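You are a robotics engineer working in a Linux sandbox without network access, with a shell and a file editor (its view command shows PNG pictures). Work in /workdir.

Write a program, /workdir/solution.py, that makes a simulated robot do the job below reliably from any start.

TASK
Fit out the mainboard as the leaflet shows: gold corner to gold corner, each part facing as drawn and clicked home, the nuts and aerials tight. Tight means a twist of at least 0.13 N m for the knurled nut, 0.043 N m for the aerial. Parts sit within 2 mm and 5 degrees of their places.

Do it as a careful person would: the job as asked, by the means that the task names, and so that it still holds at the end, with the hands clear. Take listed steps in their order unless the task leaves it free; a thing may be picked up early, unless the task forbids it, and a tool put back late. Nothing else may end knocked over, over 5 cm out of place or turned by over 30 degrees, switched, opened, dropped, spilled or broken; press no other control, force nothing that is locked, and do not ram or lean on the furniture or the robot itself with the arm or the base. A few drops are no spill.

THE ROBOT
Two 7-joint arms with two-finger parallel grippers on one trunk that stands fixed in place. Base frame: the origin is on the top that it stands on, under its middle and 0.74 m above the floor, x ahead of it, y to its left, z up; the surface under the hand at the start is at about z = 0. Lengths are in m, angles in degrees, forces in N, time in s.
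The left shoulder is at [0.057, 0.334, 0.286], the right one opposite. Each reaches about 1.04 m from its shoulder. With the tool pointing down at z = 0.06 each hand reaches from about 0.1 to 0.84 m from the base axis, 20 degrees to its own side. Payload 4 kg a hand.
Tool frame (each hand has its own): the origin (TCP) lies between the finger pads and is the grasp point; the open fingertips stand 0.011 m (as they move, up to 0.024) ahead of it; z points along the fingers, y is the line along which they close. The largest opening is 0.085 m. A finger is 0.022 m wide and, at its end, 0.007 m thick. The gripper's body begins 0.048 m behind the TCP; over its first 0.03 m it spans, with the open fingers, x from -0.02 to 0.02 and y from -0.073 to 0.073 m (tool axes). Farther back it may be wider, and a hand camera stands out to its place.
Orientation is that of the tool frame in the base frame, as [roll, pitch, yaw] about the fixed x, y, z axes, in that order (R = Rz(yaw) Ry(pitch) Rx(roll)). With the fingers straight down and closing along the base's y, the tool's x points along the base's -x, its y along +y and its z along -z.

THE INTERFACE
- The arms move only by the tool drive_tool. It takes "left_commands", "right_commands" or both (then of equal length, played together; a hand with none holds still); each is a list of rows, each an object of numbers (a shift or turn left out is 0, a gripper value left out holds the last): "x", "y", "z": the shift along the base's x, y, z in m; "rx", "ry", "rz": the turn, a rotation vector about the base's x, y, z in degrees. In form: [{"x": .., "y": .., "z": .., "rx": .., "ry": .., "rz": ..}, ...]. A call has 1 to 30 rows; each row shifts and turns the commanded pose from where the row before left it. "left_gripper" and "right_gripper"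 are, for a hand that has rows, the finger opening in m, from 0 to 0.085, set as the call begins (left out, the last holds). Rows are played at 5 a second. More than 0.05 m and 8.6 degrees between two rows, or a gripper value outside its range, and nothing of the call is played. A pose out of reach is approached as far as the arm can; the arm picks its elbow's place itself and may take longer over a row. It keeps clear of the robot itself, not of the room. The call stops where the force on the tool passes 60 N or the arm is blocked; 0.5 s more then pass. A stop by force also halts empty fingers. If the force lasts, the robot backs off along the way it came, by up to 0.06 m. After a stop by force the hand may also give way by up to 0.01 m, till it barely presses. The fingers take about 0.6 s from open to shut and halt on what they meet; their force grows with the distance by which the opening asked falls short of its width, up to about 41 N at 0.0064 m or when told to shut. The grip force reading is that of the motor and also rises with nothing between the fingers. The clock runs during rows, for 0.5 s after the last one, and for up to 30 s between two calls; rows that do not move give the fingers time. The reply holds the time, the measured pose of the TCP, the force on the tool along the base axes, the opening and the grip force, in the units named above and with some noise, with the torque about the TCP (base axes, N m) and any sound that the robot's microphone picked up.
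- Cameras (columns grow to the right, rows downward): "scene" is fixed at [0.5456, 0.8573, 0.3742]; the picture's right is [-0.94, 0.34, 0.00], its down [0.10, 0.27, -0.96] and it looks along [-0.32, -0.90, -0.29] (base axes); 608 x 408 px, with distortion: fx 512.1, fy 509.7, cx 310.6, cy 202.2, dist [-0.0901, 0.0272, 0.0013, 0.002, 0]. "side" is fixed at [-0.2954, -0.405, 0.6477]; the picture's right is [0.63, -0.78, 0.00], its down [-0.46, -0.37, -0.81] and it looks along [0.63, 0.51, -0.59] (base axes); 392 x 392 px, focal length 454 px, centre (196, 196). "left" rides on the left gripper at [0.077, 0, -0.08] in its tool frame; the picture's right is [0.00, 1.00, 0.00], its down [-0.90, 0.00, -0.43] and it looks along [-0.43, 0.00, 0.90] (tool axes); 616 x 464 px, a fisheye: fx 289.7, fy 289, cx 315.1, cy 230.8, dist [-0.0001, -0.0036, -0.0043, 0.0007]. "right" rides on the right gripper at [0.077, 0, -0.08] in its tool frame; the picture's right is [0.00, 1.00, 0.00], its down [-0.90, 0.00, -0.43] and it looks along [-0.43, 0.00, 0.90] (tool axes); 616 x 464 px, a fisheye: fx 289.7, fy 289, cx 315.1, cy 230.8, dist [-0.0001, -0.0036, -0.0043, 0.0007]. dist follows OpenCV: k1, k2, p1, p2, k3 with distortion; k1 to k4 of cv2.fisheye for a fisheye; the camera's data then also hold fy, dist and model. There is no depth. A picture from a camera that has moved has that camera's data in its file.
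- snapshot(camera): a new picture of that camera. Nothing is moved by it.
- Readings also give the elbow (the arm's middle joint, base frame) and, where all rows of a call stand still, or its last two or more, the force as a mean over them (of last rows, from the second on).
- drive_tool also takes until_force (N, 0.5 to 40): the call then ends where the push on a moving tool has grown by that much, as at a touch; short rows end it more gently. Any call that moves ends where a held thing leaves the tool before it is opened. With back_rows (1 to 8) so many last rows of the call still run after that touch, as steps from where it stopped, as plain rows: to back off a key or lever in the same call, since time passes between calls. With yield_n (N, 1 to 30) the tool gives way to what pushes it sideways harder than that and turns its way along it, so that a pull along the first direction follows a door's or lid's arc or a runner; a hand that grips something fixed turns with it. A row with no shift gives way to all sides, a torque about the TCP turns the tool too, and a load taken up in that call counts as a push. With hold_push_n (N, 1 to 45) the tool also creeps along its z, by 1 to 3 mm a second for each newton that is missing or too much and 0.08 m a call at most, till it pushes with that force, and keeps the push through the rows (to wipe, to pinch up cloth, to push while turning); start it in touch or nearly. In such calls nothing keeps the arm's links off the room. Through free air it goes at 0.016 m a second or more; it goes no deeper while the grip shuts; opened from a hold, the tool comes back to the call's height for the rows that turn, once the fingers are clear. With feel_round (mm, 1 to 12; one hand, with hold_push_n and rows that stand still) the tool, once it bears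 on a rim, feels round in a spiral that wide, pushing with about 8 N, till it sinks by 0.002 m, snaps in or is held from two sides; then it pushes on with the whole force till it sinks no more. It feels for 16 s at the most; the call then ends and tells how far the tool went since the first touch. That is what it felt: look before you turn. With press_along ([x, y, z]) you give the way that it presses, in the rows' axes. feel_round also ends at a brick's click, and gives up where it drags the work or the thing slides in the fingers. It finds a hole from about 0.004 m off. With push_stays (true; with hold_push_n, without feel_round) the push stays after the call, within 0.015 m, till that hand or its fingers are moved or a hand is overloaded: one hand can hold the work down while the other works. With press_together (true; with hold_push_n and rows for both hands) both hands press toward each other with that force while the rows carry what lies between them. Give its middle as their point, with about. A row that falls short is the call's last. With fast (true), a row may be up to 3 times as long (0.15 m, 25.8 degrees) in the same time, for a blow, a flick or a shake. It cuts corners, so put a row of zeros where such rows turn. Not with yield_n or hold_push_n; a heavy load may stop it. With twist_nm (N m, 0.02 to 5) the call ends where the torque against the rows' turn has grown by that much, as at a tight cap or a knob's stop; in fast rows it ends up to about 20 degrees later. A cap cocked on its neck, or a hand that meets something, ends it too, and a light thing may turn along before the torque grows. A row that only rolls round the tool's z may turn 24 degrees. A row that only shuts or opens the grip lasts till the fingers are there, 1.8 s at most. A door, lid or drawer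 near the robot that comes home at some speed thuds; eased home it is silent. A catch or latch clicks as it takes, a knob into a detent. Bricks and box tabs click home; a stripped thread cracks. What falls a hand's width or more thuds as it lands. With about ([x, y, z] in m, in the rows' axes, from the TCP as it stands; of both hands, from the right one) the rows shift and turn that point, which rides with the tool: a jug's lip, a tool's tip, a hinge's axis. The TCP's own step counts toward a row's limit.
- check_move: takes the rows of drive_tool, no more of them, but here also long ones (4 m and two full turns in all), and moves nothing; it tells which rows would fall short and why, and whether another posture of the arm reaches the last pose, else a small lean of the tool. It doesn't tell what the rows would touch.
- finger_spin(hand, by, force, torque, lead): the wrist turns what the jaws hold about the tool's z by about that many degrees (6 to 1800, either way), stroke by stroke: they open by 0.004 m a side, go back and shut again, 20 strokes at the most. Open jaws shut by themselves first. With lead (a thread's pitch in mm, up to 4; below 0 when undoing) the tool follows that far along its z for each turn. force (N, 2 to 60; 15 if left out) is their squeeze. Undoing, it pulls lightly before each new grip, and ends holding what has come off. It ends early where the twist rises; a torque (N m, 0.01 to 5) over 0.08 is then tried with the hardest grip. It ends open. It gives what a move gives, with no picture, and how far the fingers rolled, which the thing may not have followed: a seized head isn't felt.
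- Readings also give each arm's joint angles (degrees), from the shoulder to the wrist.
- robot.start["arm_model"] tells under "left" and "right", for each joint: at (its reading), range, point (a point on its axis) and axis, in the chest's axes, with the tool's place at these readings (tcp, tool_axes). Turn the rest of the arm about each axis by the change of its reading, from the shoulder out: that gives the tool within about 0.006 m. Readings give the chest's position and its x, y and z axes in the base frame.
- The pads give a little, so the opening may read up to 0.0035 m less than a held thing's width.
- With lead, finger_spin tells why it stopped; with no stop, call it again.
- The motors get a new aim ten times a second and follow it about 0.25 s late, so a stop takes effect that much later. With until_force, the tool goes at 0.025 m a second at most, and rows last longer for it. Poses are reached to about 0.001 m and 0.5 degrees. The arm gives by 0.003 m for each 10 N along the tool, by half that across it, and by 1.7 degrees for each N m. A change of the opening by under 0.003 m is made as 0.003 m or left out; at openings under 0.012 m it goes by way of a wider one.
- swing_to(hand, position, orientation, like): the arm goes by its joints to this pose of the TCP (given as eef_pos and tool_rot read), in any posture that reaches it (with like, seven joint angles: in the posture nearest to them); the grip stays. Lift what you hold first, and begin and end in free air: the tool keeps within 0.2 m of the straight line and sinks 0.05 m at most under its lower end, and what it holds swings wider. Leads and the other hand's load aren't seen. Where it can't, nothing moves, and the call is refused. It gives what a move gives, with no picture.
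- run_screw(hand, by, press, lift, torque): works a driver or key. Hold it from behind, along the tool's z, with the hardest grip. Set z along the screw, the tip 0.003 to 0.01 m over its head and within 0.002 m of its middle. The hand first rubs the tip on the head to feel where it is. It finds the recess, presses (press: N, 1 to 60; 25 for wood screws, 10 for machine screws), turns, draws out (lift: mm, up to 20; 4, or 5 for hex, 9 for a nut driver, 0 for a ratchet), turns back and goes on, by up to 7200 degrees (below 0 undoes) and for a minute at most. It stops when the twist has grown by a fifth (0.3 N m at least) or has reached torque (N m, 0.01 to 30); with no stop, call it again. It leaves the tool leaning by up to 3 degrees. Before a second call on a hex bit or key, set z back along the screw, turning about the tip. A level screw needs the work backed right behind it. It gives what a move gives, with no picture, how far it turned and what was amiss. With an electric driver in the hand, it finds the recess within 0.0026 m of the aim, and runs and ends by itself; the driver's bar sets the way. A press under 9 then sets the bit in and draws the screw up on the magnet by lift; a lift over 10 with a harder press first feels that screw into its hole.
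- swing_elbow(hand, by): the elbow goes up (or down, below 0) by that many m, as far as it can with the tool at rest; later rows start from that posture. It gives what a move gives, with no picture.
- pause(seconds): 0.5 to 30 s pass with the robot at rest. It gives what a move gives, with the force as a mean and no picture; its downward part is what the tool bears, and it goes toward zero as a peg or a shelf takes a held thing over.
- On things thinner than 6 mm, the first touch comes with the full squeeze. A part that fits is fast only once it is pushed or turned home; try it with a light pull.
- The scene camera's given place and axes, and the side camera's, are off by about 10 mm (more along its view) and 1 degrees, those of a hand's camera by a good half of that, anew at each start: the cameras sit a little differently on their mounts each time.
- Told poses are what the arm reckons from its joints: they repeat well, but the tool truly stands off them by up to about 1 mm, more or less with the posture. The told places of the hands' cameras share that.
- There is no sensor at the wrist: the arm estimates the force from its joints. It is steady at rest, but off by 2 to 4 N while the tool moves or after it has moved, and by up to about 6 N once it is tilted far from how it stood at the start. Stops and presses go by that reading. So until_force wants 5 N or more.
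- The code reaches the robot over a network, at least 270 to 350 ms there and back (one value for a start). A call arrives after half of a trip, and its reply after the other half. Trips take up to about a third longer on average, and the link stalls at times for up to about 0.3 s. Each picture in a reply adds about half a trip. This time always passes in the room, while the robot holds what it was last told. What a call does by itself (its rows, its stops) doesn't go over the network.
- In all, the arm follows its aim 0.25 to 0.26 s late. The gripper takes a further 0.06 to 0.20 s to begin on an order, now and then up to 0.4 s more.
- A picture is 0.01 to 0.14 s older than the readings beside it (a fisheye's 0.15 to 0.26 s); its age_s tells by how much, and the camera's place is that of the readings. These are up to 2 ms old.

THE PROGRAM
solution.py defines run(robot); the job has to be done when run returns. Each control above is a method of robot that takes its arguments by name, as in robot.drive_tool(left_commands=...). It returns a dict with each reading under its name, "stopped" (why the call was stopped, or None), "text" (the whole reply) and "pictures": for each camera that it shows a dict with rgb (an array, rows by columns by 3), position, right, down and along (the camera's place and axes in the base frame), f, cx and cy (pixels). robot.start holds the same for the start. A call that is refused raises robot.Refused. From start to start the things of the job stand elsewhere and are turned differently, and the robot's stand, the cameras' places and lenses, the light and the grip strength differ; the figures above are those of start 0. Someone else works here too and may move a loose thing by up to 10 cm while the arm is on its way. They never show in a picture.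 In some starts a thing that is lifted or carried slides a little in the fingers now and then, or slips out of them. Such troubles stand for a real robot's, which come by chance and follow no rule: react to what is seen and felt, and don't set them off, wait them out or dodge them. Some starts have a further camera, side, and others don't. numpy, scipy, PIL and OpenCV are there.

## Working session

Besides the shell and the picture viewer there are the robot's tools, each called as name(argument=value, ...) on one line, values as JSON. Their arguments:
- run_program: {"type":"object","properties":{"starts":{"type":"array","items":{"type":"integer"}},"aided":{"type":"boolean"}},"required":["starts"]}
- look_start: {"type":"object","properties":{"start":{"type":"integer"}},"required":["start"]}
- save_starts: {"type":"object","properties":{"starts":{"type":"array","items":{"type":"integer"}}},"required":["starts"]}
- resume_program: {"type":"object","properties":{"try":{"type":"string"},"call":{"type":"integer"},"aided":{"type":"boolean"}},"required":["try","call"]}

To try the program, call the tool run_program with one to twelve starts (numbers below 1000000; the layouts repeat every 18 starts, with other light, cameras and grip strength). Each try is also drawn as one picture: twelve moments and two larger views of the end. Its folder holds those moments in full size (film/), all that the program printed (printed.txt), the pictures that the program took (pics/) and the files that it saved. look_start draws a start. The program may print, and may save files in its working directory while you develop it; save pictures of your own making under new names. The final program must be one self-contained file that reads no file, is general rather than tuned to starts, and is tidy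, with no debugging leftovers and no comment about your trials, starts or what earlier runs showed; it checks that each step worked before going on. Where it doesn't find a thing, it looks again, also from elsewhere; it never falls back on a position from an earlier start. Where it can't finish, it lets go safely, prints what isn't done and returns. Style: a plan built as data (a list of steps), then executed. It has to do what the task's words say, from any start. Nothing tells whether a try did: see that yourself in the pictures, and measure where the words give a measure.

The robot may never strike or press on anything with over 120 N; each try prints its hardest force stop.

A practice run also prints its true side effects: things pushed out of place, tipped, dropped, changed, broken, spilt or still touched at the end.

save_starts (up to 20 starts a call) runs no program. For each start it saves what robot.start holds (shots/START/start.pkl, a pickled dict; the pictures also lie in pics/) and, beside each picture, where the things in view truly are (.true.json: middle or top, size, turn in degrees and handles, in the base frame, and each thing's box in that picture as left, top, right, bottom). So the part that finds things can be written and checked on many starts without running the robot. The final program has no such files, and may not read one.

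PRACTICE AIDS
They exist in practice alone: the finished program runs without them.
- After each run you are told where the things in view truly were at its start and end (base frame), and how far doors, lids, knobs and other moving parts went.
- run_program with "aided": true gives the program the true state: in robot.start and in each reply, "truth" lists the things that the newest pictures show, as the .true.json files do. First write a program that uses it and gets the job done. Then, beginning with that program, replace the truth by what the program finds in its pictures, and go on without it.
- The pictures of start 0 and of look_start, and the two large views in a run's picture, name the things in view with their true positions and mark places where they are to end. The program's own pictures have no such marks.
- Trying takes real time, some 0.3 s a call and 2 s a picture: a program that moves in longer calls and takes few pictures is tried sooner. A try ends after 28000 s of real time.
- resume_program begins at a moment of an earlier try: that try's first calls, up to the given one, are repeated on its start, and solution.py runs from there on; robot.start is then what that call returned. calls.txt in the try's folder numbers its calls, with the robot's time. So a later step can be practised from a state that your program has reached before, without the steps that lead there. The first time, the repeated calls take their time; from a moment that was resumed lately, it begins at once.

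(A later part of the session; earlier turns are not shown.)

```bash
cd /workdir; cat src/30_shape.py src/40_things.py src/45_kinds.py
```

```text
# ---------------------------------------------------------------- shapes made of convex prisms

# A colour is one or two bands. A band runs between two chromas (red over green, green over blue;
# logarithms, with the table's wood at zero) and has a width, a range of lightness (a logarithm, the
# wood again at zero) and a weight.
NEUTRAL = np.float32([-0.15, -0.23])
PLAIN = (-0.19, -0.29, -0.11, -0.18, 0.05)
BLUES = [(-0.32, -0.62, -1.00, -0.95, 0.13, -2.0, 0.2, 1), (-0.18, -0.48, -0.50, -0.65, 0.09, -3.0, -0.3, 0.9)]
COLOURS = {
    "wood": [(-0.02, -0.03, 0.10, 0.12, 0.05, -1.2, 0.6, 1)],
    "grey": [(*PLAIN, -1.4, 0.1, 1), (-0.11, -0.18, 0.00, -0.03, 0.05, -1.8, -0.8, 0.7)],
    "black": [(*PLAIN, -3.0, -0.5, 1), (-0.20, -0.28, 0.05, 0.05, 0.08, -3.0, -1.1, 1)],
    "white": [(*PLAIN, -0.4, 1.0, 1), (-0.11, -0.18, -0.03, -0.06, 0.05, -0.8, -0.2, 0.5)],
    "metal": [(*PLAIN, -1.3, 1.0, 1), (-0.11, -0.18, 0.00, -0.02, 0.04, -1.2, -0.4, 0.6)],
    "mirror": [(*PLAIN, -1.2, 1.0, 1), (-0.11, -0.20, 0.12, -0.12, 0.06, -1.2, -0.3, 1)],
    "dull": [(-0.12, -0.28, 0.04, 0.04, 0.08, -3.0, -0.2, 1)],
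    "any": [(-0.30, -0.45, 0.05, 0.05, 0.40, -3.0, 1.0, 0.75)],
    "green": [(-0.33, -0.10, -1.10, 0.08, 0.10, -2.0, 0.2, 1)],
    "teal": [(-0.30, -0.15, -1.00, -0.10, 0.10, -2.0, 0.1, 1)],
    "blue": BLUES,
    "navy": BLUES,
    "red": [(0.30, -0.22, 1.10, -0.05, 0.11, -2.0, 0.3, 1)],
    "orange": [(0.26, 0.16, 0.66, 0.76, 0.10, -1.5, 0.4, 1)],
    "gold": [(-0.02, 0.28, 0.25, 1.20, 0.09, -1.3, 0.5, 1)],
}
COLOUR_TABLE = np.float32([(bands[0], bands[-1]) for bands in COLOURS.values()])
WOOD = list(COLOURS).index("wood")

SPREAD = np.arange(1, 65) * 0.618034 % 1
DIRECTIONS = np.array([(np.cos(2.39996 * k) * np.sqrt(1 - z * z), np.sin(2.39996 * k) * np.sqrt(1 - z * z), z)
                       for k, z in enumerate(np.linspace(-0.996, 0.996, 260))])

Prism = namedtuple("Prism", "outline low high colour axis sharp")
Edges = namedtuple("Edges", "points tangents first second colours")
Skin = namedtuple("Skin", "points normals colours")
Body = namedtuple("Body", "shape pose")


def prism(outline, extent, colour, axis=2, sharp=True):
    """A convex outline (mm, in the two axes that follow the given one) drawn out along an axis."""
    outline = np.array(outline, float)
    (ax, ay), (bx, by) = outline[1] - outline[0], outline[2] - outline[1]
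    outline = outline if ax * by > ay * bx else outline[::-1]
    return Prism(outline * MM, min(extent) * MM, max(extent) * MM, list(COLOURS).index(colour), axis, sharp)


def box(x, y, z, colour, sharp=True):
    return prism([(x[0], y[0]), (x[1], y[0]), (x[1], y[1]), (x[0], y[1])], z, colour, sharp=sharp)


def span(middle, size):
    return middle - size / 2, middle + size / 2


def rod(middle, radius, extent, colour, axis=2, sharp=True):
    angles = np.arange(16) * np.pi / 8
    return prism(middle + 1.006 * radius * np.c_[np.cos(angles), np.sin(angles)], extent, colour, axis, sharp)


def walls(x, y, z, thickness, colour):
    return [box((x[0], x[0] + thickness), y, z, colour), box((x[1] - thickness, x[1]), y, z, colour),
            box(x, (y[0], y[0] + thickness), z, colour), box(x, (y[1] - thickness, y[1]), z, colour)]


def spaced(start, end, spacing):
    """Evenly spaced points between two ends, half a step away from each."""
    count = max(1, int(round(np.linalg.norm(np.subtract(end, start)) / spacing)))
    return start + np.multiply.outer((np.arange(count) + 0.5) / count, np.subtract(end, start))


def select(samples, rows):
    return type(samples)(*(column[rows] for column in samples))


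def prism_samples(solid, spacing):
    """The corners, bounding planes, edge samples and skin samples of one prism."""
    outline, up = solid.outline, np.array([0.0, 0.0, 1.0])
    along = unit(np.roll(outline, -1, 0) - outline)
    sides = np.c_[along[:, 1], -along[:, 0], np.zeros(len(outline))]
    below, above = (np.c_[outline, np.full(len(outline), z)] for z in (solid.low, solid.high))
    normals = np.r_[sides, [-up, up]]
    offsets = np.r_[(sides * below).sum(1), -solid.low, solid.high]
    edges, skin = [], []
    for k, side in enumerate(sides):
        after = (k + 1) % len(sides)
        lines = [(below[k], below[after], -up), (above[k], above[after], up), (below[k], above[k], sides[k - 1])]
        for start, end, other in lines:
            if solid.sharp and np.linalg.norm(end - start) > 1.05 * MM:
                edges += [(point, unit(end - start), side, other) for point in spaced(start, end, spacing)]
        for foot in spaced(below[k], below[after], spacing):
            skin += [(point, side) for point in spaced(foot, foot + up * (solid.high - solid.low), spacing)]
    for xy in itertools.product(*(spaced(low, high, spacing) for low, high in zip(outline.min(0), outline.max(0)))):
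        if (sides[:, :2] @ xy < offsets[:-2]).all():
            skin += [((*xy, solid.low), -up), ((*xy, solid.high), up)]
    order = np.roll([0, 1, 2], solid.axis + 1)
    return (np.r_[below, above][:, order], np.c_[normals[:, order], offsets],
            np.array(edges).reshape(-1, 4, 3)[..., order], np.array(skin)[..., order])


class Shape:
    """A rigid thing's geometry: planes for sight lines and clearances, samples to match with pictures."""

    def __init__(self, solids, spacing):
        corners, planes, edges, skin = zip(*(prism_samples(solid, spacing * MM) for solid in solids))
        colours = np.array([solid.colour for solid in solids])
        self.solids, self.spacing, self.blocks = solids, spacing, corners
        self.corners, self.planes = np.concatenate(corners), np.concatenate(planes)
        self.firsts = np.cumsum([0] + [len(group) for group in planes[:-1]])
        self.middle = (self.corners.min(0) + self.corners.max(0)) / 2
        self.size = np.ptp(self.corners, axis=0)
        self.radius = np.linalg.norm(self.size) / 2
        owners = np.repeat(np.arange(len(solids)), [len(group) for group in edges])
        self.edges = Edges(*np.concatenate(edges).transpose(1, 0, 2), colours[owners])
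        depths = self.depths(self.edges.points)
        depths[np.arange(len(owners)), owners] = 1
        seam = (depths < 1e-5) & (colours == colours[owners][:, None])
        self.edges = select(self.edges, ~seam.any(1) & (depths.min(1) > -1e-5))
        self.skin = Skin(*np.concatenate(skin).transpose(1, 0, 2), np.repeat(colours, [len(group) for group in skin]))
        self.skin = select(self.skin, self.depths(self.skin.points + 0.1 * MM * self.skin.normals).min(1) > 0)
        self.cloud = np.r_[self.corners, self.edges.points, self.skin.points]
        self.halo = np.clip(0.12 * np.median(self.size), 3 * MM, 12 * MM)

    @cached_property
    def sketches(self):
        """For each of the directions: some skin points in sight, then some points just outside the outline."""
        skin, edges, points, colours = self.skin, self.edges, [], []
        for sight in DIRECTIONS:
            eye = self.middle + 0.4 * sight
            inside = np.flatnonzero(skin.normals @ sight > 0.05)
            inside = inside[~self.hides(eye, skin.points[inside] + 0.2 * MM * sight)]
            areas = skin.normals[inside] @ sight
            odds = np.cumsum(areas / np.sqrt(np.bincount(skin.colours[inside], areas)[skin.colours[inside]]))
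            inside = inside[np.searchsorted(odds, SPREAD * odds[-1])]
            outward = unit(np.cross(edges.tangents, sight))
            outward *= np.sign((outward * (edges.first + edges.second)).sum(1, keepdims=True))
            around = edges.points + self.halo * outward
            outside = np.flatnonzero((edges.first @ sight > 0) != (edges.second @ sight > 0))
            outside = outside[~self.hides(eye, 2 * around[outside] - 0.5 * self.halo * outward[outside] - eye)]
            outside = outside[(SPREAD * len(outside)).astype(int)]
            points.append([skin.points[inside], around[outside]])
            colours.append([skin.colours[inside], edges.colours[outside]])
        return np.float32(points), np.array(colours)

    def depths(self, points):
        """How far each point lies outside each prism (negative inside)."""
        return np.maximum.reduceat(points @ self.planes[:, :3].T - self.planes[:, 3], self.firsts, axis=-1)

    def hides(self, eye, points):
        """Whether the sight line from the eye to each point passes through the shape."""
        near = (self.planes[:, :3] @ eye - self.planes[:, 3] + 0.04 * MM).astype(np.float32)
        far = (points @ self.planes[:, :3].T - self.planes[:, 3] + 0.04 * MM).astype(np.float32)
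        crossing = near / (near - far + np.float32(1e-12))
        enter = np.where(near > 0, np.where(far < 0, crossing, 2), 0)
        leave = np.where((near <= 0) & (far > 0), crossing, 1)
        return (np.maximum.reduceat(enter, self.firsts, axis=1) < np.minimum.reduceat(leave, self.firsts, axis=1)).any(1)


def middle_of(body):
    return apply(body.pose, body.shape.middle)


def finger_reach(opening):
    """How far the fingertips stand ahead of the TCP at an opening (both in mm)."""
    return np.sqrt(57.5 ** 2 - (opening / 2 - 5.7) ** 2) - 33.5


@lru_cache(maxsize=None)
def gripper_shape(opening, with_camera=True):
    """The gripper in its tool frame, at an opening in whole mm."""
    gap, tip = opening / 2, finger_reach(opening)
    solids = [box((-38, 38), (-45, 45), (-200, -64), "black")]
    for side in (-1, 1):
        back = [(gap, tip - 6), (gap + 13, tip - 6), (gap + 15, tip - 36), (gap, tip - 36)]
        link = [(gap + 1, tip - 36), (gap + 16, tip - 35), (gap + 33, tip - 47), (gap + 33, tip - 58), (gap + 1, tip - 50)]
        crank = [(gap + 1, tip - 44), (gap + 33, tip - 50), (max(64, gap + 33), -58), (64, -80), (6, -80), (5, -62)]
        solids += [box((-11, 11), (side * gap, side * (gap + 7)), (tip - 37.5, tip), "black")]
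        solids += [prism(cv2.convexHull(np.float32(outline) * np.float32([side, 1]))[:, 0], span(0, width), "black", 0)
                   for outline, width in ((back, 15), (link, 27), (crank, 39))]
    if with_camera:
        solids.append(box((38, 98), (-21, 21), (-112, -64), "black"))
    return Shape(solids, 6)


def gripper(pose, opening, with_camera=True):
    return Body(gripper_shape(int(round(opening / MM)), with_camera), pose)


# ---------------------------------------------------------------- the things of the job (mm)
# The board's origin is under the middle of its stand. A part's origin is under its middle, and its
# axes are the board's once it is fitted.

BOARD = Shape([
    box(span(0, 270), span(0, 190), (0, 6.5), "grey"),
    box((-125, 78), span(0, 170), (16, 17.6), "green"),
    *walls(span(-62, 48.7), span(16, 48.7), (17.6, 24.5), 3.8, "white"),
    box(span(-62, 42), span(16, 42), (17.6, 21.8), "white", sharp=False),
    box(span(-62, 35.3), span(16, 35.3), (21.8, 22), "gold"),
    *[rod((-62, y), 3, (17.6, 42), "metal", sharp=False) for y in (-42, 74)],
    *[box(span(x, 8.3), (-56.5, 80.3), (17.6, 25), "black") for x in (0, 25)],
    *[box(span(x, 7.4), (80.3, 84.7), (17.6, 29.6), "white") for x in (0, 25)],
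    *walls(span(63, 16.7), span(35, 57.8), (17.6, 30), 2.8, "white"),
    box(span(63, 12), span(35, 53), (17.6, 20), "white", sharp=False),
    box(span(63, 20), span(-32.5, 25), (17.6, 22.6), "metal"),
    box(span(-60.4, 92), span(-73, 9.8), (17.6, 27), "blue"),
    box(span(-114, 22), span(22.2, 104), (17.6, 33.6), "metal"),
    *[rod((-114, y), 3, (33.6, 42), "gold") for y in (-12, 62)],
    box(span(110, 30), span(-55, 30), (6.5, 19.6), "grey"),
    box(span(110, 15), span(-55, 9.3), (19.6, 27.7), "metal"),
    box(span(110, 13), span(40, 77), (6.5, 26), "black"),
], 5)

PROCESSOR = Shape([
    box(span(0, 40), span(0, 40), (0, 1.6), "green"),
    box(span(0, 35), span(0, 35), (1.6, 6), "white"),
    prism([(-17, -17), (-6, -17), (-17, -6)], (6, 6.1), "gold", sharp=False),
], 2.5)

HEAT_SINK = Shape([
    box(span(0, 35), span(0, 35), (0, 3), "orange"),
    box(span(0, 18), span(0, 134), (3, 5), "metal"),
    box(span(0, 54), span(0, 54), (5, 32), "metal"),
    *[box(span(x, 3), span(y, 3), (32, 38), "metal", sharp=False) for x in (-20, 20) for y in (-20, 20)],
], 4)

NUT = Shape([rod((0, 0), 6.5, (0, 17), "metal"), rod((0, 0), 10, (17, 28), "metal")], 2.5)

FAN = Shape([box(span(0, 50), span(0, 50), (0, 14), "black"), rod((0, 0), 8, (14, 14.6), "orange")], 3.5)

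MEMORY = Shape([
    box(span(0, 1.6), span(0, 128), (0, 6), "gold"),
    box(span(0, 7.2), (-65.5, 50.5), (6, 34), "red"),
    box(span(0, 7.2), (50.5, 65.5), (6, 34), "white"),
], 3.5)

POWER_MODULE = Shape([
    box(span(0, 10), span(0, 51), (0, 12), "white"),
    box(span(0, 8), span(0, 51), (12, 38), "gold"),
    *[box((-5, -4), span(y, 10), (20, 30.5), "grey") for y in (-15, 0, 15)],
], 3)

CARD = Shape([
    box(span(-7, 84), span(6.45, 1.6), (0, 9), "gold"),
    box((-67, 68), span(6.45, 1.6), (9, 64), "blue"),
    box(span(0, 105), (-7.25, 5.65), (13, 61), "blue"),
    box((-68, -67), (-7.25, 8.5), (9, 68), "any"),
    rod((37, 14.5), 19.5, (-7.5, -7.25), "dull", axis=1),
    rod((37, -14.5), 19.5, (7.25, 7.4), "navy", axis=1, sharp=False),
], 4.5)

STICK = Shape([box(span(0, 9), span(0, 4), (0, 7), "metal"), box(span(0, 17), span(0, 8), (7, 42), "orange")], 2.5)

DRIVE = Shape([
    box(span(0, 7), span(0, 70), (0, 100), "mirror"),
    box(span(0, 7), span(0, 70), (100, 100.1), "metal", sharp=False),
    box((-3.6, -3.5), span(0, 58), (30, 91.5), "teal"),
], 4.5)

AERIAL = Shape([rod((0, 0), 6, (0, 10), "gold"), rod((0, 0), 6, (10, 70), "black")], 3.5)


# ---------------------------------------------------------------- how each kind of part is handled

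Site = namedtuple("Site", "axis width point")
Rest = namedtuple("Rest", "shape pose holder")


@dataclass(eq=False)
class Grip:
    """The tool's pose in a part's frame, the width between the pads there, and how much to avoid it."""
    pose: np.ndarray
    width: float
    cost: float = 0.0


def grip_at(tip, closing, approach, width, cost=0.0):
    """A grip in a part's frame whose fingertips, shut to the width, stand at tip (all in mm)."""
    position = (np.array(tip, float) - np.multiply(approach, finger_reach(width))) * MM
    return Grip(pose_of(position, np.c_[np.cross(closing, approach), closing, approach]), width * MM, cost)


def from_above(axis, width, height, leans=(0,), offsets=(0,), cost=0.0):
    """Grips from a part's top, with which it can be fitted, closing along its x (0) or y (1) axis."""
    closing, sideways, up = np.eye(3)[[axis, 1 - axis, 2]]
    return [grip_at(offset * sideways + (height + 5 * abs(np.sin(lean))) * up, sign * closing,
                    -np.cos(lean) * up - np.sin(lean) * sideways, width, cost + abs(offset) / 12 + 3 * abs(lean))
            for sign in (1, -1) for offset in offsets for lean in np.radians(leans)]


def sites(axis, width, *points):
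    """Places between two faces by which a part can be picked up however it lies."""
    return [Site(axis, width, np.array(point, float)) for point in points]


def lying(shape, rotation, floor=0.0):
    return Rest(shape, shift(z=floor - apply(rotation, shape.corners)[:, 2].min()) @ rotation, None)


def racked(shape, height, holder):
    """A part that stands upright at a height (mm) with a holder round its foot."""
    return Rest(Shape([*shape.solids, holder], shape.spacing), shift_mm(z=height), Shape([holder], 4))


UPRIGHT, ON_ITS_SIDE = np.eye(4), turn("y", 90)
TUMBLED = (UPRIGHT, ON_ITS_SIDE, turn("y", -90), turn("x", 90), turn("x", -90), turn("x", 180))
ANY_TURN, LEANS = tuple(range(0, 360, 30)), (0, -14, 14, -27, 27)


@dataclass(eq=False)
class Kind:
    """A kind of part; heights are in mm above its seat."""
    name: str
    shape: Shape
    grips: list
    sites: list
    rim: float
    rests: list
    turns: tuple = (0,)
    shut: float = 0.0
    beside: str = ""

    def alike(self, pose):
        """The poses that cannot be told from this one."""
        return [pose @ turn("z", angle) for angle in self.turns]


KINDS = {kind.name: kind for kind in (
    Kind("processor", PROCESSOR, from_above(1, 35, 2.4), sites(0, 40, (0, 0, 1)), rim=2.5,
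         rests=[racked(PROCESSOR, 18, box(span(0, 36), span(0, 36), (-12, 0), "black"))], shut=32),
    Kind("heat sink", HEAT_SINK, from_above(0, 54, 13, LEANS) + from_above(1, 54, 13, LEANS),
         sites(0, 54, (0, 0, 16)) + sites(1, 54, (0, 0, 19)), rim=11, rests=[lying(HEAT_SINK, UPRIGHT)], turns=(0, 180)),
    Kind("knurled nut", NUT, from_above(1, 20, 17.5), sites(1, 13, (0, 0, 3)), rim=9,
         rests=[lying(NUT, ON_ITS_SIDE)], turns=ANY_TURN),
    Kind("fan", FAN, from_above(0, 50, 3, LEANS[:3]), sites(1, 50, (0, 0, 7)) + sites(0, 50, (0, 0, 7)), rim=6,
         rests=[lying(FAN, UPRIGHT)], turns=(0, 90, 180, 270)),
    Kind("memory module", MEMORY, from_above(0, 7.2, 16, (*LEANS, -38, 38), (0, -12, 12)),
         sites(0, 7.2, (0, -35, 22), (0, 35, 22)) + sites(2, 34, (0, -33, 17), (0, 33, 17)), rim=5,
         rests=[racked(MEMORY, 6, box(span(0, 14), span(0, 138), (0, 12), "grey"))]),
    Kind("power module", POWER_MODULE, from_above(0, 9, 19, LEANS), sites(1, 51, (0, 0, 8), (0, 0, 14)), rim=10,
         rests=[lying(POWER_MODULE, ON_ITS_SIDE), racked(POWER_MODULE, 6, box(span(0, 17), span(0, 58), (0, 8), "grey"))]),
    Kind("graphics card", CARD, from_above(1, 14.5, 42, LEANS),
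         sites(1, 14.5, (-32, 0, 37), (32, 0, 37)) + sites(2, 64, (-30, 3, 32), (24, 3, 32)), rim=7,
         rests=[racked(CARD, 6, box((-55, 45), (0, 13), (0, 9.5), "any", sharp=False))]),
    Kind("boot stick", STICK, from_above(0, 17, 25, LEANS[:3]) + from_above(1, 8, 25, LEANS[:3], cost=0.3),
         sites(0, 17, (0, 0, 11)) + sites(1, 8, (0, 0, 11)), rim=6,
         rests=[racked(STICK, 6, box(span(0, 24), span(0, 15), (0, 15), "grey"))], beside="memory module"),
    Kind("drive", DRIVE, from_above(0, 7, 72, LEANS), sites(1, 70, (0, 0, 42)) + sites(0, 7, (0, -20, 42), (0, 20, 42)), rim=16,
         rests=[racked(DRIVE, 6, box(span(0, 14), span(0, 77), (0, 17), "grey"))], beside="memory module"),
    Kind("aerial", AERIAL, from_above(1, 12, 46), sites(1, 12, (0, 0, 24)), rim=8,
         rests=[lying(AERIAL, UPRIGHT, 6 * MM)], turns=ANY_TURN),
)}
```

```bash
cd /workdir; cat src/50_see.py src/55_find.py
```

```text
# ---------------------------------------------------------------- pictures

NOMINAL_MOUNT = pose_of([0.077, 0.0, -0.0795], Rotation.from_euler("xyz", [-25.5, 0, 90], degrees=True).as_matrix())


def likeness(tints, colours):
    """How well pixels (lightness and chroma) match colours, from 0 to 1."""
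    matches = []
    for band in range(2):
        a0, b0, a1, b1, width, dark, light, weight = np.moveaxis(COLOUR_TABLE[colours, band], -1, 0)
        a, b, da, db = tints[..., 1] - a0, tints[..., 2] - b0, a1 - a0, b1 - b0
        along = np.clip((a * da + b * db) / (da * da + db * db), 0, 1)
        shade = np.maximum(np.maximum(dark - tints[..., 0], tints[..., 0] - light), 0) / 0.2
        matches.append(weight * np.exp(-0.5 * (((a - along * da) ** 2 + (b - along * db) ** 2) / width ** 2 + shade ** 2)))
    return np.maximum(*matches)


def without_glare(tints):
    """Give the colours back the depth that the lamp's sheen takes from the wood around them."""
    small = cv2.resize(tints, None, fx=0.25, fy=0.25, interpolation=cv2.INTER_AREA)
    pallor = small[..., 1:] @ NEUTRAL / (NEUTRAL @ NEUTRAL)
    wooden = np.linalg.norm(small[..., 1:] - pallor[..., None] * NEUTRAL, axis=2) < 0.04
    wooden &= (pallor < 0.62) & (small[..., 0] > -0.3)
    wooden = cv2.erode(wooden.astype(np.float32), np.ones((3, 3)))
    sheen = cv2.GaussianBlur(wooden * pallor, (0, 0), 6) / (cv2.GaussianBlur(wooden, (0, 0), 6) + 0.03)
    sheen = cv2.resize(np.clip(sheen, 0, 0.5), tints.shape[1::-1])
    return np.dstack([tints[..., 0], NEUTRAL + (tints[..., 1:] - NEUTRAL) / (1 - sheen[..., None])])


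def log_channels(rgb, blur, floor):
    logs = np.log(cv2.GaussianBlur(rgb.astype(np.float32), (0, 0), blur) + floor)
    return np.dstack([logs.mean(2), logs[..., 0] - logs[..., 1], logs[..., 1] - logs[..., 2]])


class Eye:
    """A hand's camera: its lens, how it sits on the gripper, and how it shows the table's wood."""

    def __init__(self, picture):
        self.focal = np.float32([picture["f"], picture["fy"]])
        self.centre = np.float32([picture["cx"], picture["cy"]])
        self.bend = [float(k) for k in picture["dist"]]
        self.mount = NOMINAL_MOUNT
        self.casts = []

    def stretch(self, angle):
        square = angle * angle
        return 1 + square * (self.bend[0] + square * (self.bend[1] + square * (self.bend[2] + square * self.bend[3])))

    def pixels(self, points):
        radius = np.hypot(points[..., 0], points[..., 1]) + 1e-9
        angle = np.minimum(np.arctan2(radius, points[..., 2]), 1.5)
        return points[..., :2] * (angle * self.stretch(angle) / radius)[..., None] * self.focal + self.centre

    def rays(self, pixels):
        flat = (pixels - self.centre) / self.focal
        radius = angle = np.linalg.norm(flat, axis=-1) + 1e-9
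        for _ in range(4):
            angle = radius / self.stretch(angle)
        return np.concatenate([flat * (np.sin(angle) / radius)[..., None], np.cos(angle)[..., None]], -1)

    def wood_in(self, channels):
        """The wood's lightness in this picture and its chroma in this camera."""
        samples = channels[20:380:4, 70:550:4].reshape(-1, 3)
        samples = samples[samples[:, 0] > np.percentile(samples[:, 0], 30)]
        chroma = np.array([0.17, 0.31])
        for width in (0.08, 0.06, 0.04, 0.03, 0.03, 0.03):
            weights = np.exp(-0.5 * ((samples[:, 1:] - chroma) ** 2).sum(1) / width ** 2) + 1e-9
            chroma = weights @ samples[:, 1:] / weights.sum()
        self.casts.append([*chroma, weights.mean()])
        casts = np.array(self.casts)
        return np.r_[weights @ samples[:, 0] / weights.sum(), np.average(casts[:, :2], 0, casts[:, 2] ** 2)]


class View:
    """One picture, with the pose and opening of the hand that took it."""

    def __init__(self, eye, picture, tcp, opening):
        axes = Rotation.from_matrix(np.array([picture["right"], picture["down"], picture["along"]]).T).as_matrix()
        self.eye = eye
        self.tool = pose_of(tcp, axes @ NOMINAL_MOUNT[:3, :3].T)
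        self.fingers = gripper(self.tool, opening, with_camera=False)
        self.tones = log_channels(picture["rgb"], 0.7, 22)
        channels = log_channels(picture["rgb"], 0.8, 5)
        self.tints = without_glare(channels - eye.wood_in(channels).astype(np.float32))
        rows, columns = self.tints.shape[:2]
        grid = np.dstack(np.meshgrid(np.arange(columns), np.arange(rows)))
        self.lit = np.linalg.norm(grid - eye.centre, axis=2) < 1.02 * eye.focal[0]
        self.lit[:5] = self.lit[-5:] = self.lit[:, :5] = self.lit[:, -5:] = False
        coarse = grid[4::8, 4::8]
        hidden = self.fingers.shape.hides(eye.mount[:3, 3], apply(eye.mount, eye.rays(coarse.reshape(-1, 2))))
        hidden = cv2.dilate(hidden.reshape(coarse.shape[:2]).astype(np.uint8), np.ones((3, 3), np.uint8))
        self.clear = self.lit & (cv2.resize(hidden, (columns, rows), interpolation=cv2.INTER_NEAREST) == 0)

    @cached_property
    def maps(self):
        """For each colour how well each pixel matches it, somewhat blurred."""
        maps = [cv2.GaussianBlur(likeness(self.tints, colour), (0, 0), 0.8) for colour in range(len(COLOURS))]
        return (255 * np.array(maps)).astype(np.uint8)

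    @property
    def camera(self):
        return self.tool @ self.eye.mount

    def pixels(self, points):
        return self.eye.pixels(apply(inv(self.camera), points))

    def index(self, pixels):
        rows, columns = self.lit.shape
        return (np.clip(pixels[..., 1] + 0.5, 0, rows - 1).astype(int),
                np.clip(pixels[..., 0] + 0.5, 0, columns - 1).astype(int))

    def shows(self, points, bodies):
        """Which points are in the picture with neither the fingers nor one of the bodies before them."""
        eye = self.camera[:3, 3]
        seen = self.lit[self.index(self.pixels(points))]
        sight = unit(eye - points)
        ends = points + 0.6 * MM * sight
        for body in (self.fingers, *bodies):
            near = seen & (np.linalg.norm(np.cross(sight, middle_of(body) - eye), axis=1) < body.shape.radius)
            if near.any():
                back = inv(body.pose)
                seen[near] = ~body.shape.hides(apply(back, eye), apply(back, ends[near]))
        return seen

    def covered_by(self, bodies):
        """The pixels that the bodies take up."""
        mask = np.zeros(self.lit.shape, np.uint8)
        for shape, pose in bodies:
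            for block in shape.blocks:
                between = (block[:, None] + block[None]).reshape(-1, 3) / 2 if len(block) <= 8 else block
                cv2.fillConvexPoly(mask, cv2.convexHull(np.int32(np.rint(self.pixels(apply(pose, between))))), 1)
        return mask > 0

    def without(self, bodies):
        """The same view, with what the bodies take up left out."""
        view = copy.copy(self)
        view.maps, view.clear = self.maps, self.clear & ~self.covered_by(bodies)
        return view


# ---------------------------------------------------------------- fitting a shape to pictures

Fit = namedtuple("Fit", "pose score outline colour spread")


def edge_candidates(view, body, others, reach):
    """For each edge sample in sight: where it is, how it moves in the picture, and the picture's edges nearby."""
    edges, turned = body.shape.edges, body.pose[:3, :3].T
    points = apply(body.pose, edges.points)
    sight = unit(view.camera[:3, 3] - points)
    first, second = edges.first @ turned, edges.second @ turned
    facing = np.c_[(first * sight).sum(1), (second * sight).sum(1)]
    contour = facing.min(1) <= 0
    rows = np.flatnonzero((facing.max(1) > 0) & (contour | ((first * second).sum(1) < 0.5)))
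    rows = rows[view.shows(points[rows], [body, *others])]
    if not len(rows):
        return None
    points, contour = points[rows], contour[rows]
    pixels = view.pixels(points)
    motion = np.stack([view.pixels(points + step) - pixels for step in np.eye(3) * 1e-5], 2) / 1e-5
    along = np.einsum("nij,nj->ni", motion, edges.tangents[rows] @ turned)
    weights = np.linalg.norm(along, axis=1) / np.linalg.norm(motion, axis=(1, 2)) * np.where(contour, 1.4, 0.6)
    along = unit(along)
    across = along[:, ::-1] * [1, -1]
    across *= np.sign(np.einsum("ni,nij,nj->n", across, motion, (first + second)[rows]) + 1e-9)[:, None]
    steps = np.arange(-reach - 2, reach + 2.1, 0.5)
    line = (pixels[:, None] + across[:, None] * steps[:, None]).astype(np.float32)
    profiles = [cv2.remap(view.tones, line + np.float32(k * along[:, None]), None, cv2.INTER_LINEAR) for k in (-1.5, 0, 1.5)]
    slope = np.linalg.norm(gaussian_filter1d(sum(profiles) / 3, 1.2, axis=1, order=1) * 2, axis=2)
    askew = np.linalg.norm(profiles[2] - profiles[0], axis=2)[:, 4:-4] / 3
    before, here, after = slope[:, 3:-5], slope[:, 4:-4], slope[:, 5:-3]
    offsets = steps[4:-4] + np.clip(0.25 * (before - after) / np.minimum(before + after - 2 * here, -1e-9), -0.3, 0.3)
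    match = likeness(view.tints[view.index(line)], edges.colours[rows][:, None])
    backing = 0.3 + 0.7 * match[:, :-8] * np.where(contour[:, None], 1 - 0.4 * match[:, 8:], 1)
    strength = ((here >= before) & (here > after)) * here ** 2 / (here ** 2 + 0.035 ** 2 + 4 * askew ** 2) * backing
    return points, np.einsum("ni,nij->nj", across, motion), offsets, strength, weights


def gather_edges(views, body, others, reach):
    found = [edge_candidates(view, body, others, reach) for view in views]
    found = [group for group in found if group]
    return [np.concatenate(column) for column in zip(*found)] if found else None


def colour_agreement(views, body, others):
    """How much of the skin in sight shows its colour; small marks count for more than their area."""
    skin, hits, areas = body.shape.skin, np.zeros(len(COLOURS)), np.zeros(len(COLOURS))
    points, normals = apply(body.pose, skin.points), skin.normals @ body.pose[:3, :3].T
    for view in views:
        facing = (normals * unit(view.camera[:3, 3] - points)).sum(1)
        rows = np.flatnonzero(facing > 0.15)
        rows = rows[::1 + len(rows) // 900]
        rows = rows[view.shows(points[rows], [body, *others])]
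        match = likeness(view.tints[view.index(view.pixels(points[rows]))], skin.colours[rows])
        hits += np.bincount(skin.colours[rows], facing[rows] * match, len(COLOURS))
        areas += np.bincount(skin.colours[rows], facing[rows], len(COLOURS))
    if not areas.any():
        return 0.0
    return np.exp(np.average(np.log(0.1 + 0.9 * hits / (areas + 1e-9)), weights=np.sqrt(areas)))


def refine(body, views, slack, others=(), reaches=(5, 3), frame=None):
    """Move a body till its edges lie on the pictures' edges.

    slack is how far it may well be off: three shifts (mm) and three turns (degrees) in the axes of frame,
    by default the base's axes at the body's middle."""
    frame = shift(*middle_of(body)) if frame is None else frame
    prior = np.diag(1 / np.r_[np.multiply(slack[:3], MM), np.radians(slack[3:])] ** 2)
    twist, pose = np.zeros(6), body.pose
    for reach in reaches:
        found = gather_edges(views, Body(body.shape, pose), others, reach)
        if found is None:
            return Fit(body.pose, 0.0, 0.0, 0.0, np.array(slack, float))
        points, gradients, offsets, strength, weights = found
        gradients = gradients @ frame[:3, :3]
        jacobian = np.c_[gradients, np.cross(apply(inv(frame), points) - twist[:3], gradients)]
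        step = np.zeros(6)
        for width in np.geomspace(0.7 * reach, 0.7, 7):
            misses = offsets - (jacobian @ step)[:, None]
            votes = strength * np.exp(-0.5 * (misses / width) ** 2)
            votes *= (weights / (votes.sum(1) + 0.25))[:, None]
            information = (jacobian.T * votes.sum(1)) @ jacobian / 2 + prior
            step += np.linalg.solve(information, jacobian.T @ (votes * misses).sum(1) / 2 - prior @ (twist + step))
        twist += step
        pose = frame @ twist_pose(twist) @ inv(frame) @ body.pose
    support = (strength * np.exp(-0.5 * (offsets - (jacobian @ step)[:, None]) ** 2 / 0.9 ** 2)).max(1)
    outline = weights @ support / (weights.sum() + 2)
    colour = colour_agreement(views, Body(body.shape, pose), others)
    spread = np.sqrt(np.diag(np.linalg.inv(information))) / np.repeat([MM, np.radians(1)], 3)
    return Fit(pose, np.sqrt(outline * colour), outline, colour, spread)


# ---------------------------------------------------------------- searching for a shape

CHANCE = np.random.default_rng(0)
SETTLED = (0, 0, 0.6, 1, 1, 0)
Sighting = namedtuple("Sighting", "rank fit rest")


def view_weights(views, points, count):
    """For each point, weights for the few views that show it largest."""
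    weights = np.array([view.clear[view.index(view.pixels(points))]
                        / np.linalg.norm(points - view.camera[:3, 3], axis=1) ** 2 for view in views])
    return np.where(weights >= np.sort(weights, 0)[-min(count, len(views))], weights, 0)


def best_views(views, point, count):
    return [view for view, weight in zip(views, view_weights(views, point[None], count)[:, 0]) if weight > 0]


def glance_at(view, shape, poses, samples):
    local = (inv(view.camera) @ poses).astype(np.float32)
    rotations, offsets = local[:, None, :3, :3], local[:, None, None, :3, 3]
    nearest = ((-(offsets @ rotations)[:, 0, 0] - shape.middle) @ DIRECTIONS.T).argmax(1)
    points, colours = (table[nearest, :, :samples] for table in shape.sketches)
    rows, columns = view.index(view.eye.pixels(points @ rotations.transpose(0, 1, 3, 2) + offsets))
    seen, matches = view.clear[rows, columns], view.maps[colours, rows, columns] / np.float32(255)
    matches[:, 1] = (1 - matches[:, 1]) * (0.3 + view.maps[WOOD, rows[:, 1], columns[:, 1]] * np.float32(0.7 / 255))
    return ((seen * matches).sum(2) / (0.85 * seen.sum(2) + 0.15 * samples)).prod(1)


def glance(shape, poses, views, count=4, samples=64):
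    """A quick score for many poses at once: the skin shows its colours, and at the outline the wood begins."""
    weights = view_weights(views, poses[:, :3, :3] @ shape.middle + poses[:, :3, 3], count)
    scores = np.zeros(len(poses))
    for view, weight in zip(views, weights):
        if weight.any():
            scores[weight > 0] += weight[weight > 0] * glance_at(view, shape, poses[weight > 0], samples)
    return scores / (weights.sum(0) + 1)


def proposals(shape, rest, views, centre, radius):
    """Likely poses for a shape that stands in a rest within a radius of a place."""
    step, middle = 1.3 * shape.halo, apply(rest, shape.middle)
    lever = np.linalg.norm(apply(rest, shape.corners)[:, :2] - middle[:2], axis=1).max()
    spots = np.mgrid[-radius:radius:step, -radius:radius:step].reshape(2, -1).T
    spots = spots[np.linalg.norm(spots, axis=1) < radius] + centre[:2]
    spots = np.c_[spots, np.full(len(spots), middle[2])]
    weights, colours = view_weights(views, spots, 4), np.unique(shape.skin.colours)
    matches = [view.maps[colours].max(0)[view.index(view.pixels(spots))] for view in views]
    spots = spots[(weights * matches).sum(0) > 90 * (weights.sum(0) + 1)]
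    if not len(spots):
        return np.zeros((0, 4, 4))
    found = []
    for yaw in np.linspace(0, 360, int(4.5 * lever / step), endpoint=False):
        poses = np.tile(turn("z", yaw) @ shift(*-middle) @ rest, (len(spots), 1, 1))
        poses[:, :3, 3] += spots
        found.append(poses[np.argsort(-glance(shape, poses, views, 2, 16))[:60]])
    return np.concatenate(found)


def distinct(shape, poses, scores, count):
    """The best poses, each well away from the better ones."""
    middles, chosen, scores = poses[:, :3, :3] @ shape.middle + poses[:, :3, 3], [], scores.copy()
    while len(chosen) < count and scores.max() > 0:
        chosen.append(scores.argmax())
        scores[np.linalg.norm(middles - middles[chosen[-1]], axis=1) < min(0.025, shape.radius)] = 0
    return poses[chosen]


def polish(body, views, slack):
    """Climb to the best quick score by ever smaller random steps; slack as for refine."""
    shape, pose = body
    for scale in (1.0, 0.7, 0.45, 0.3, 0.2):
        steps = CHANCE.normal(size=(120, 6)) * np.r_[np.multiply(slack[:3], MM), np.radians(slack[3:])] * scale
        steps[0] = 0
        moves, middle = np.tile(np.eye(4), (len(steps), 1, 1)), apply(pose, shape.middle)
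        moves[:, :3, :3], moves[:, :3, 3] = Rotation.from_rotvec(steps[:, 3:]).as_matrix(), middle + steps[:, :3]
        poses = moves @ shift(*-middle) @ pose
        pose = poses[glance(shape, poses, views).argmax()]
    return pose


def look_alikes(body):
    """The poses in which a body's bounding box fills the same room, the same side up."""
    shape, pose = body
    up = np.abs(pose[2, :3]).argmax()
    first, second = np.delete(shape.size, up)
    return [pose @ shift(*shape.middle) @ turn("xyz"[up], angle) @ shift(*-shape.middle)
            for angle in range(0, 360, 90 if abs(first - second) < 0.3 * max(first, second) else 180)]


def search(rests, views, centre, radius, others=(), play=(0.0, 0.0)):
    """Sightings of a thing near a place, best first; play is how far (mm, degrees) it may be from its rests."""
    open_views, sightings = [view.without(others) for view in views], []
    for rest in rests:
        shape = rest.shape
        slack = np.array([shape.halo / MM, shape.halo / MM, play[0], play[1], play[1], np.degrees(shape.halo / shape.radius)])
        poses = proposals(shape, rest.pose, open_views, centre, radius)
        for pose in distinct(shape, poses, glance(shape, poses, open_views), 6) if len(poses) else ():
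            chosen = best_views(views, apply(pose, shape.middle), 4)
            starts = [polish(Body(shape, alike), open_views, slack) for alike in look_alikes(Body(shape, pose))]
            fit = max((refine(Body(shape, start), chosen, slack + SETTLED, others) for start in starts),
                      key=lambda fit: fit.score)
            sightings.append(Sighting(np.sqrt(fit.score * glance(shape, fit.pose[None], open_views)[0]), fit, rest))
    return sorted(sightings, key=lambda sighting: -sighting.rank)


def calibrate(eye, views, board):
    """Find how a camera sits on its hand from views of the board; gives the board's fit in them."""
    marks = BOARD.edges.points[::40]
    for slack, reaches in (((12, 12, 12, 2, 2, 2), (9, 6, 4, 3)), ((2, 2, 2, 0.5, 0.5, 0.5), (3, 2))):
        sightings = []
        for view in views:
            seen = view.clear[view.index(view.pixels(apply(board, marks)))]
            if seen.mean() > 0.7:
                start = polish(Body(BOARD, board), [view], (8, 8, 5, 0, 0, 2)) if slack[0] > 5 else board
                fit = refine(Body(BOARD, start), [view], slack, reaches=reaches)
                sightings.append((fit.score, view, marks[seen], view.pixels(apply(fit.pose, marks[seen]))))
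        sightings = [sighting for sighting in sightings if sighting[0] > 0.75 * max(each[0] for each in sightings)]
        if len(sightings) < 3:
            raise Trouble("too few good views of the board")
        flat = shift(*board[:2, 3]) @ turn("z", yaw_of(board))

        def misses(x):
            mount, pose = NOMINAL_MOUNT @ twist_pose(x[:6]), flat @ twist_pose(x[6:])
            errors = [(eye.pixels(apply(inv(view.tool @ mount) @ pose, points)) - pixels).ravel()
                      for _, view, points, pixels in sightings]
            return np.concatenate([*errors, x[:6] / 0.005, x[8:11] / [0.0002, 0.0005, 0.0005]])

        solution = least_squares(misses, np.zeros(12), loss="soft_l1", x_scale=0.01).x
        eye.mount, board = NOMINAL_MOUNT @ twist_pose(solution[:6]), flat @ twist_pose(solution[6:])
    return refine(Body(BOARD, board), [sighting[1] for sighting in sightings], (1, 1, 1, 0.3, 0.3, 0.3), reaches=(2,))
```

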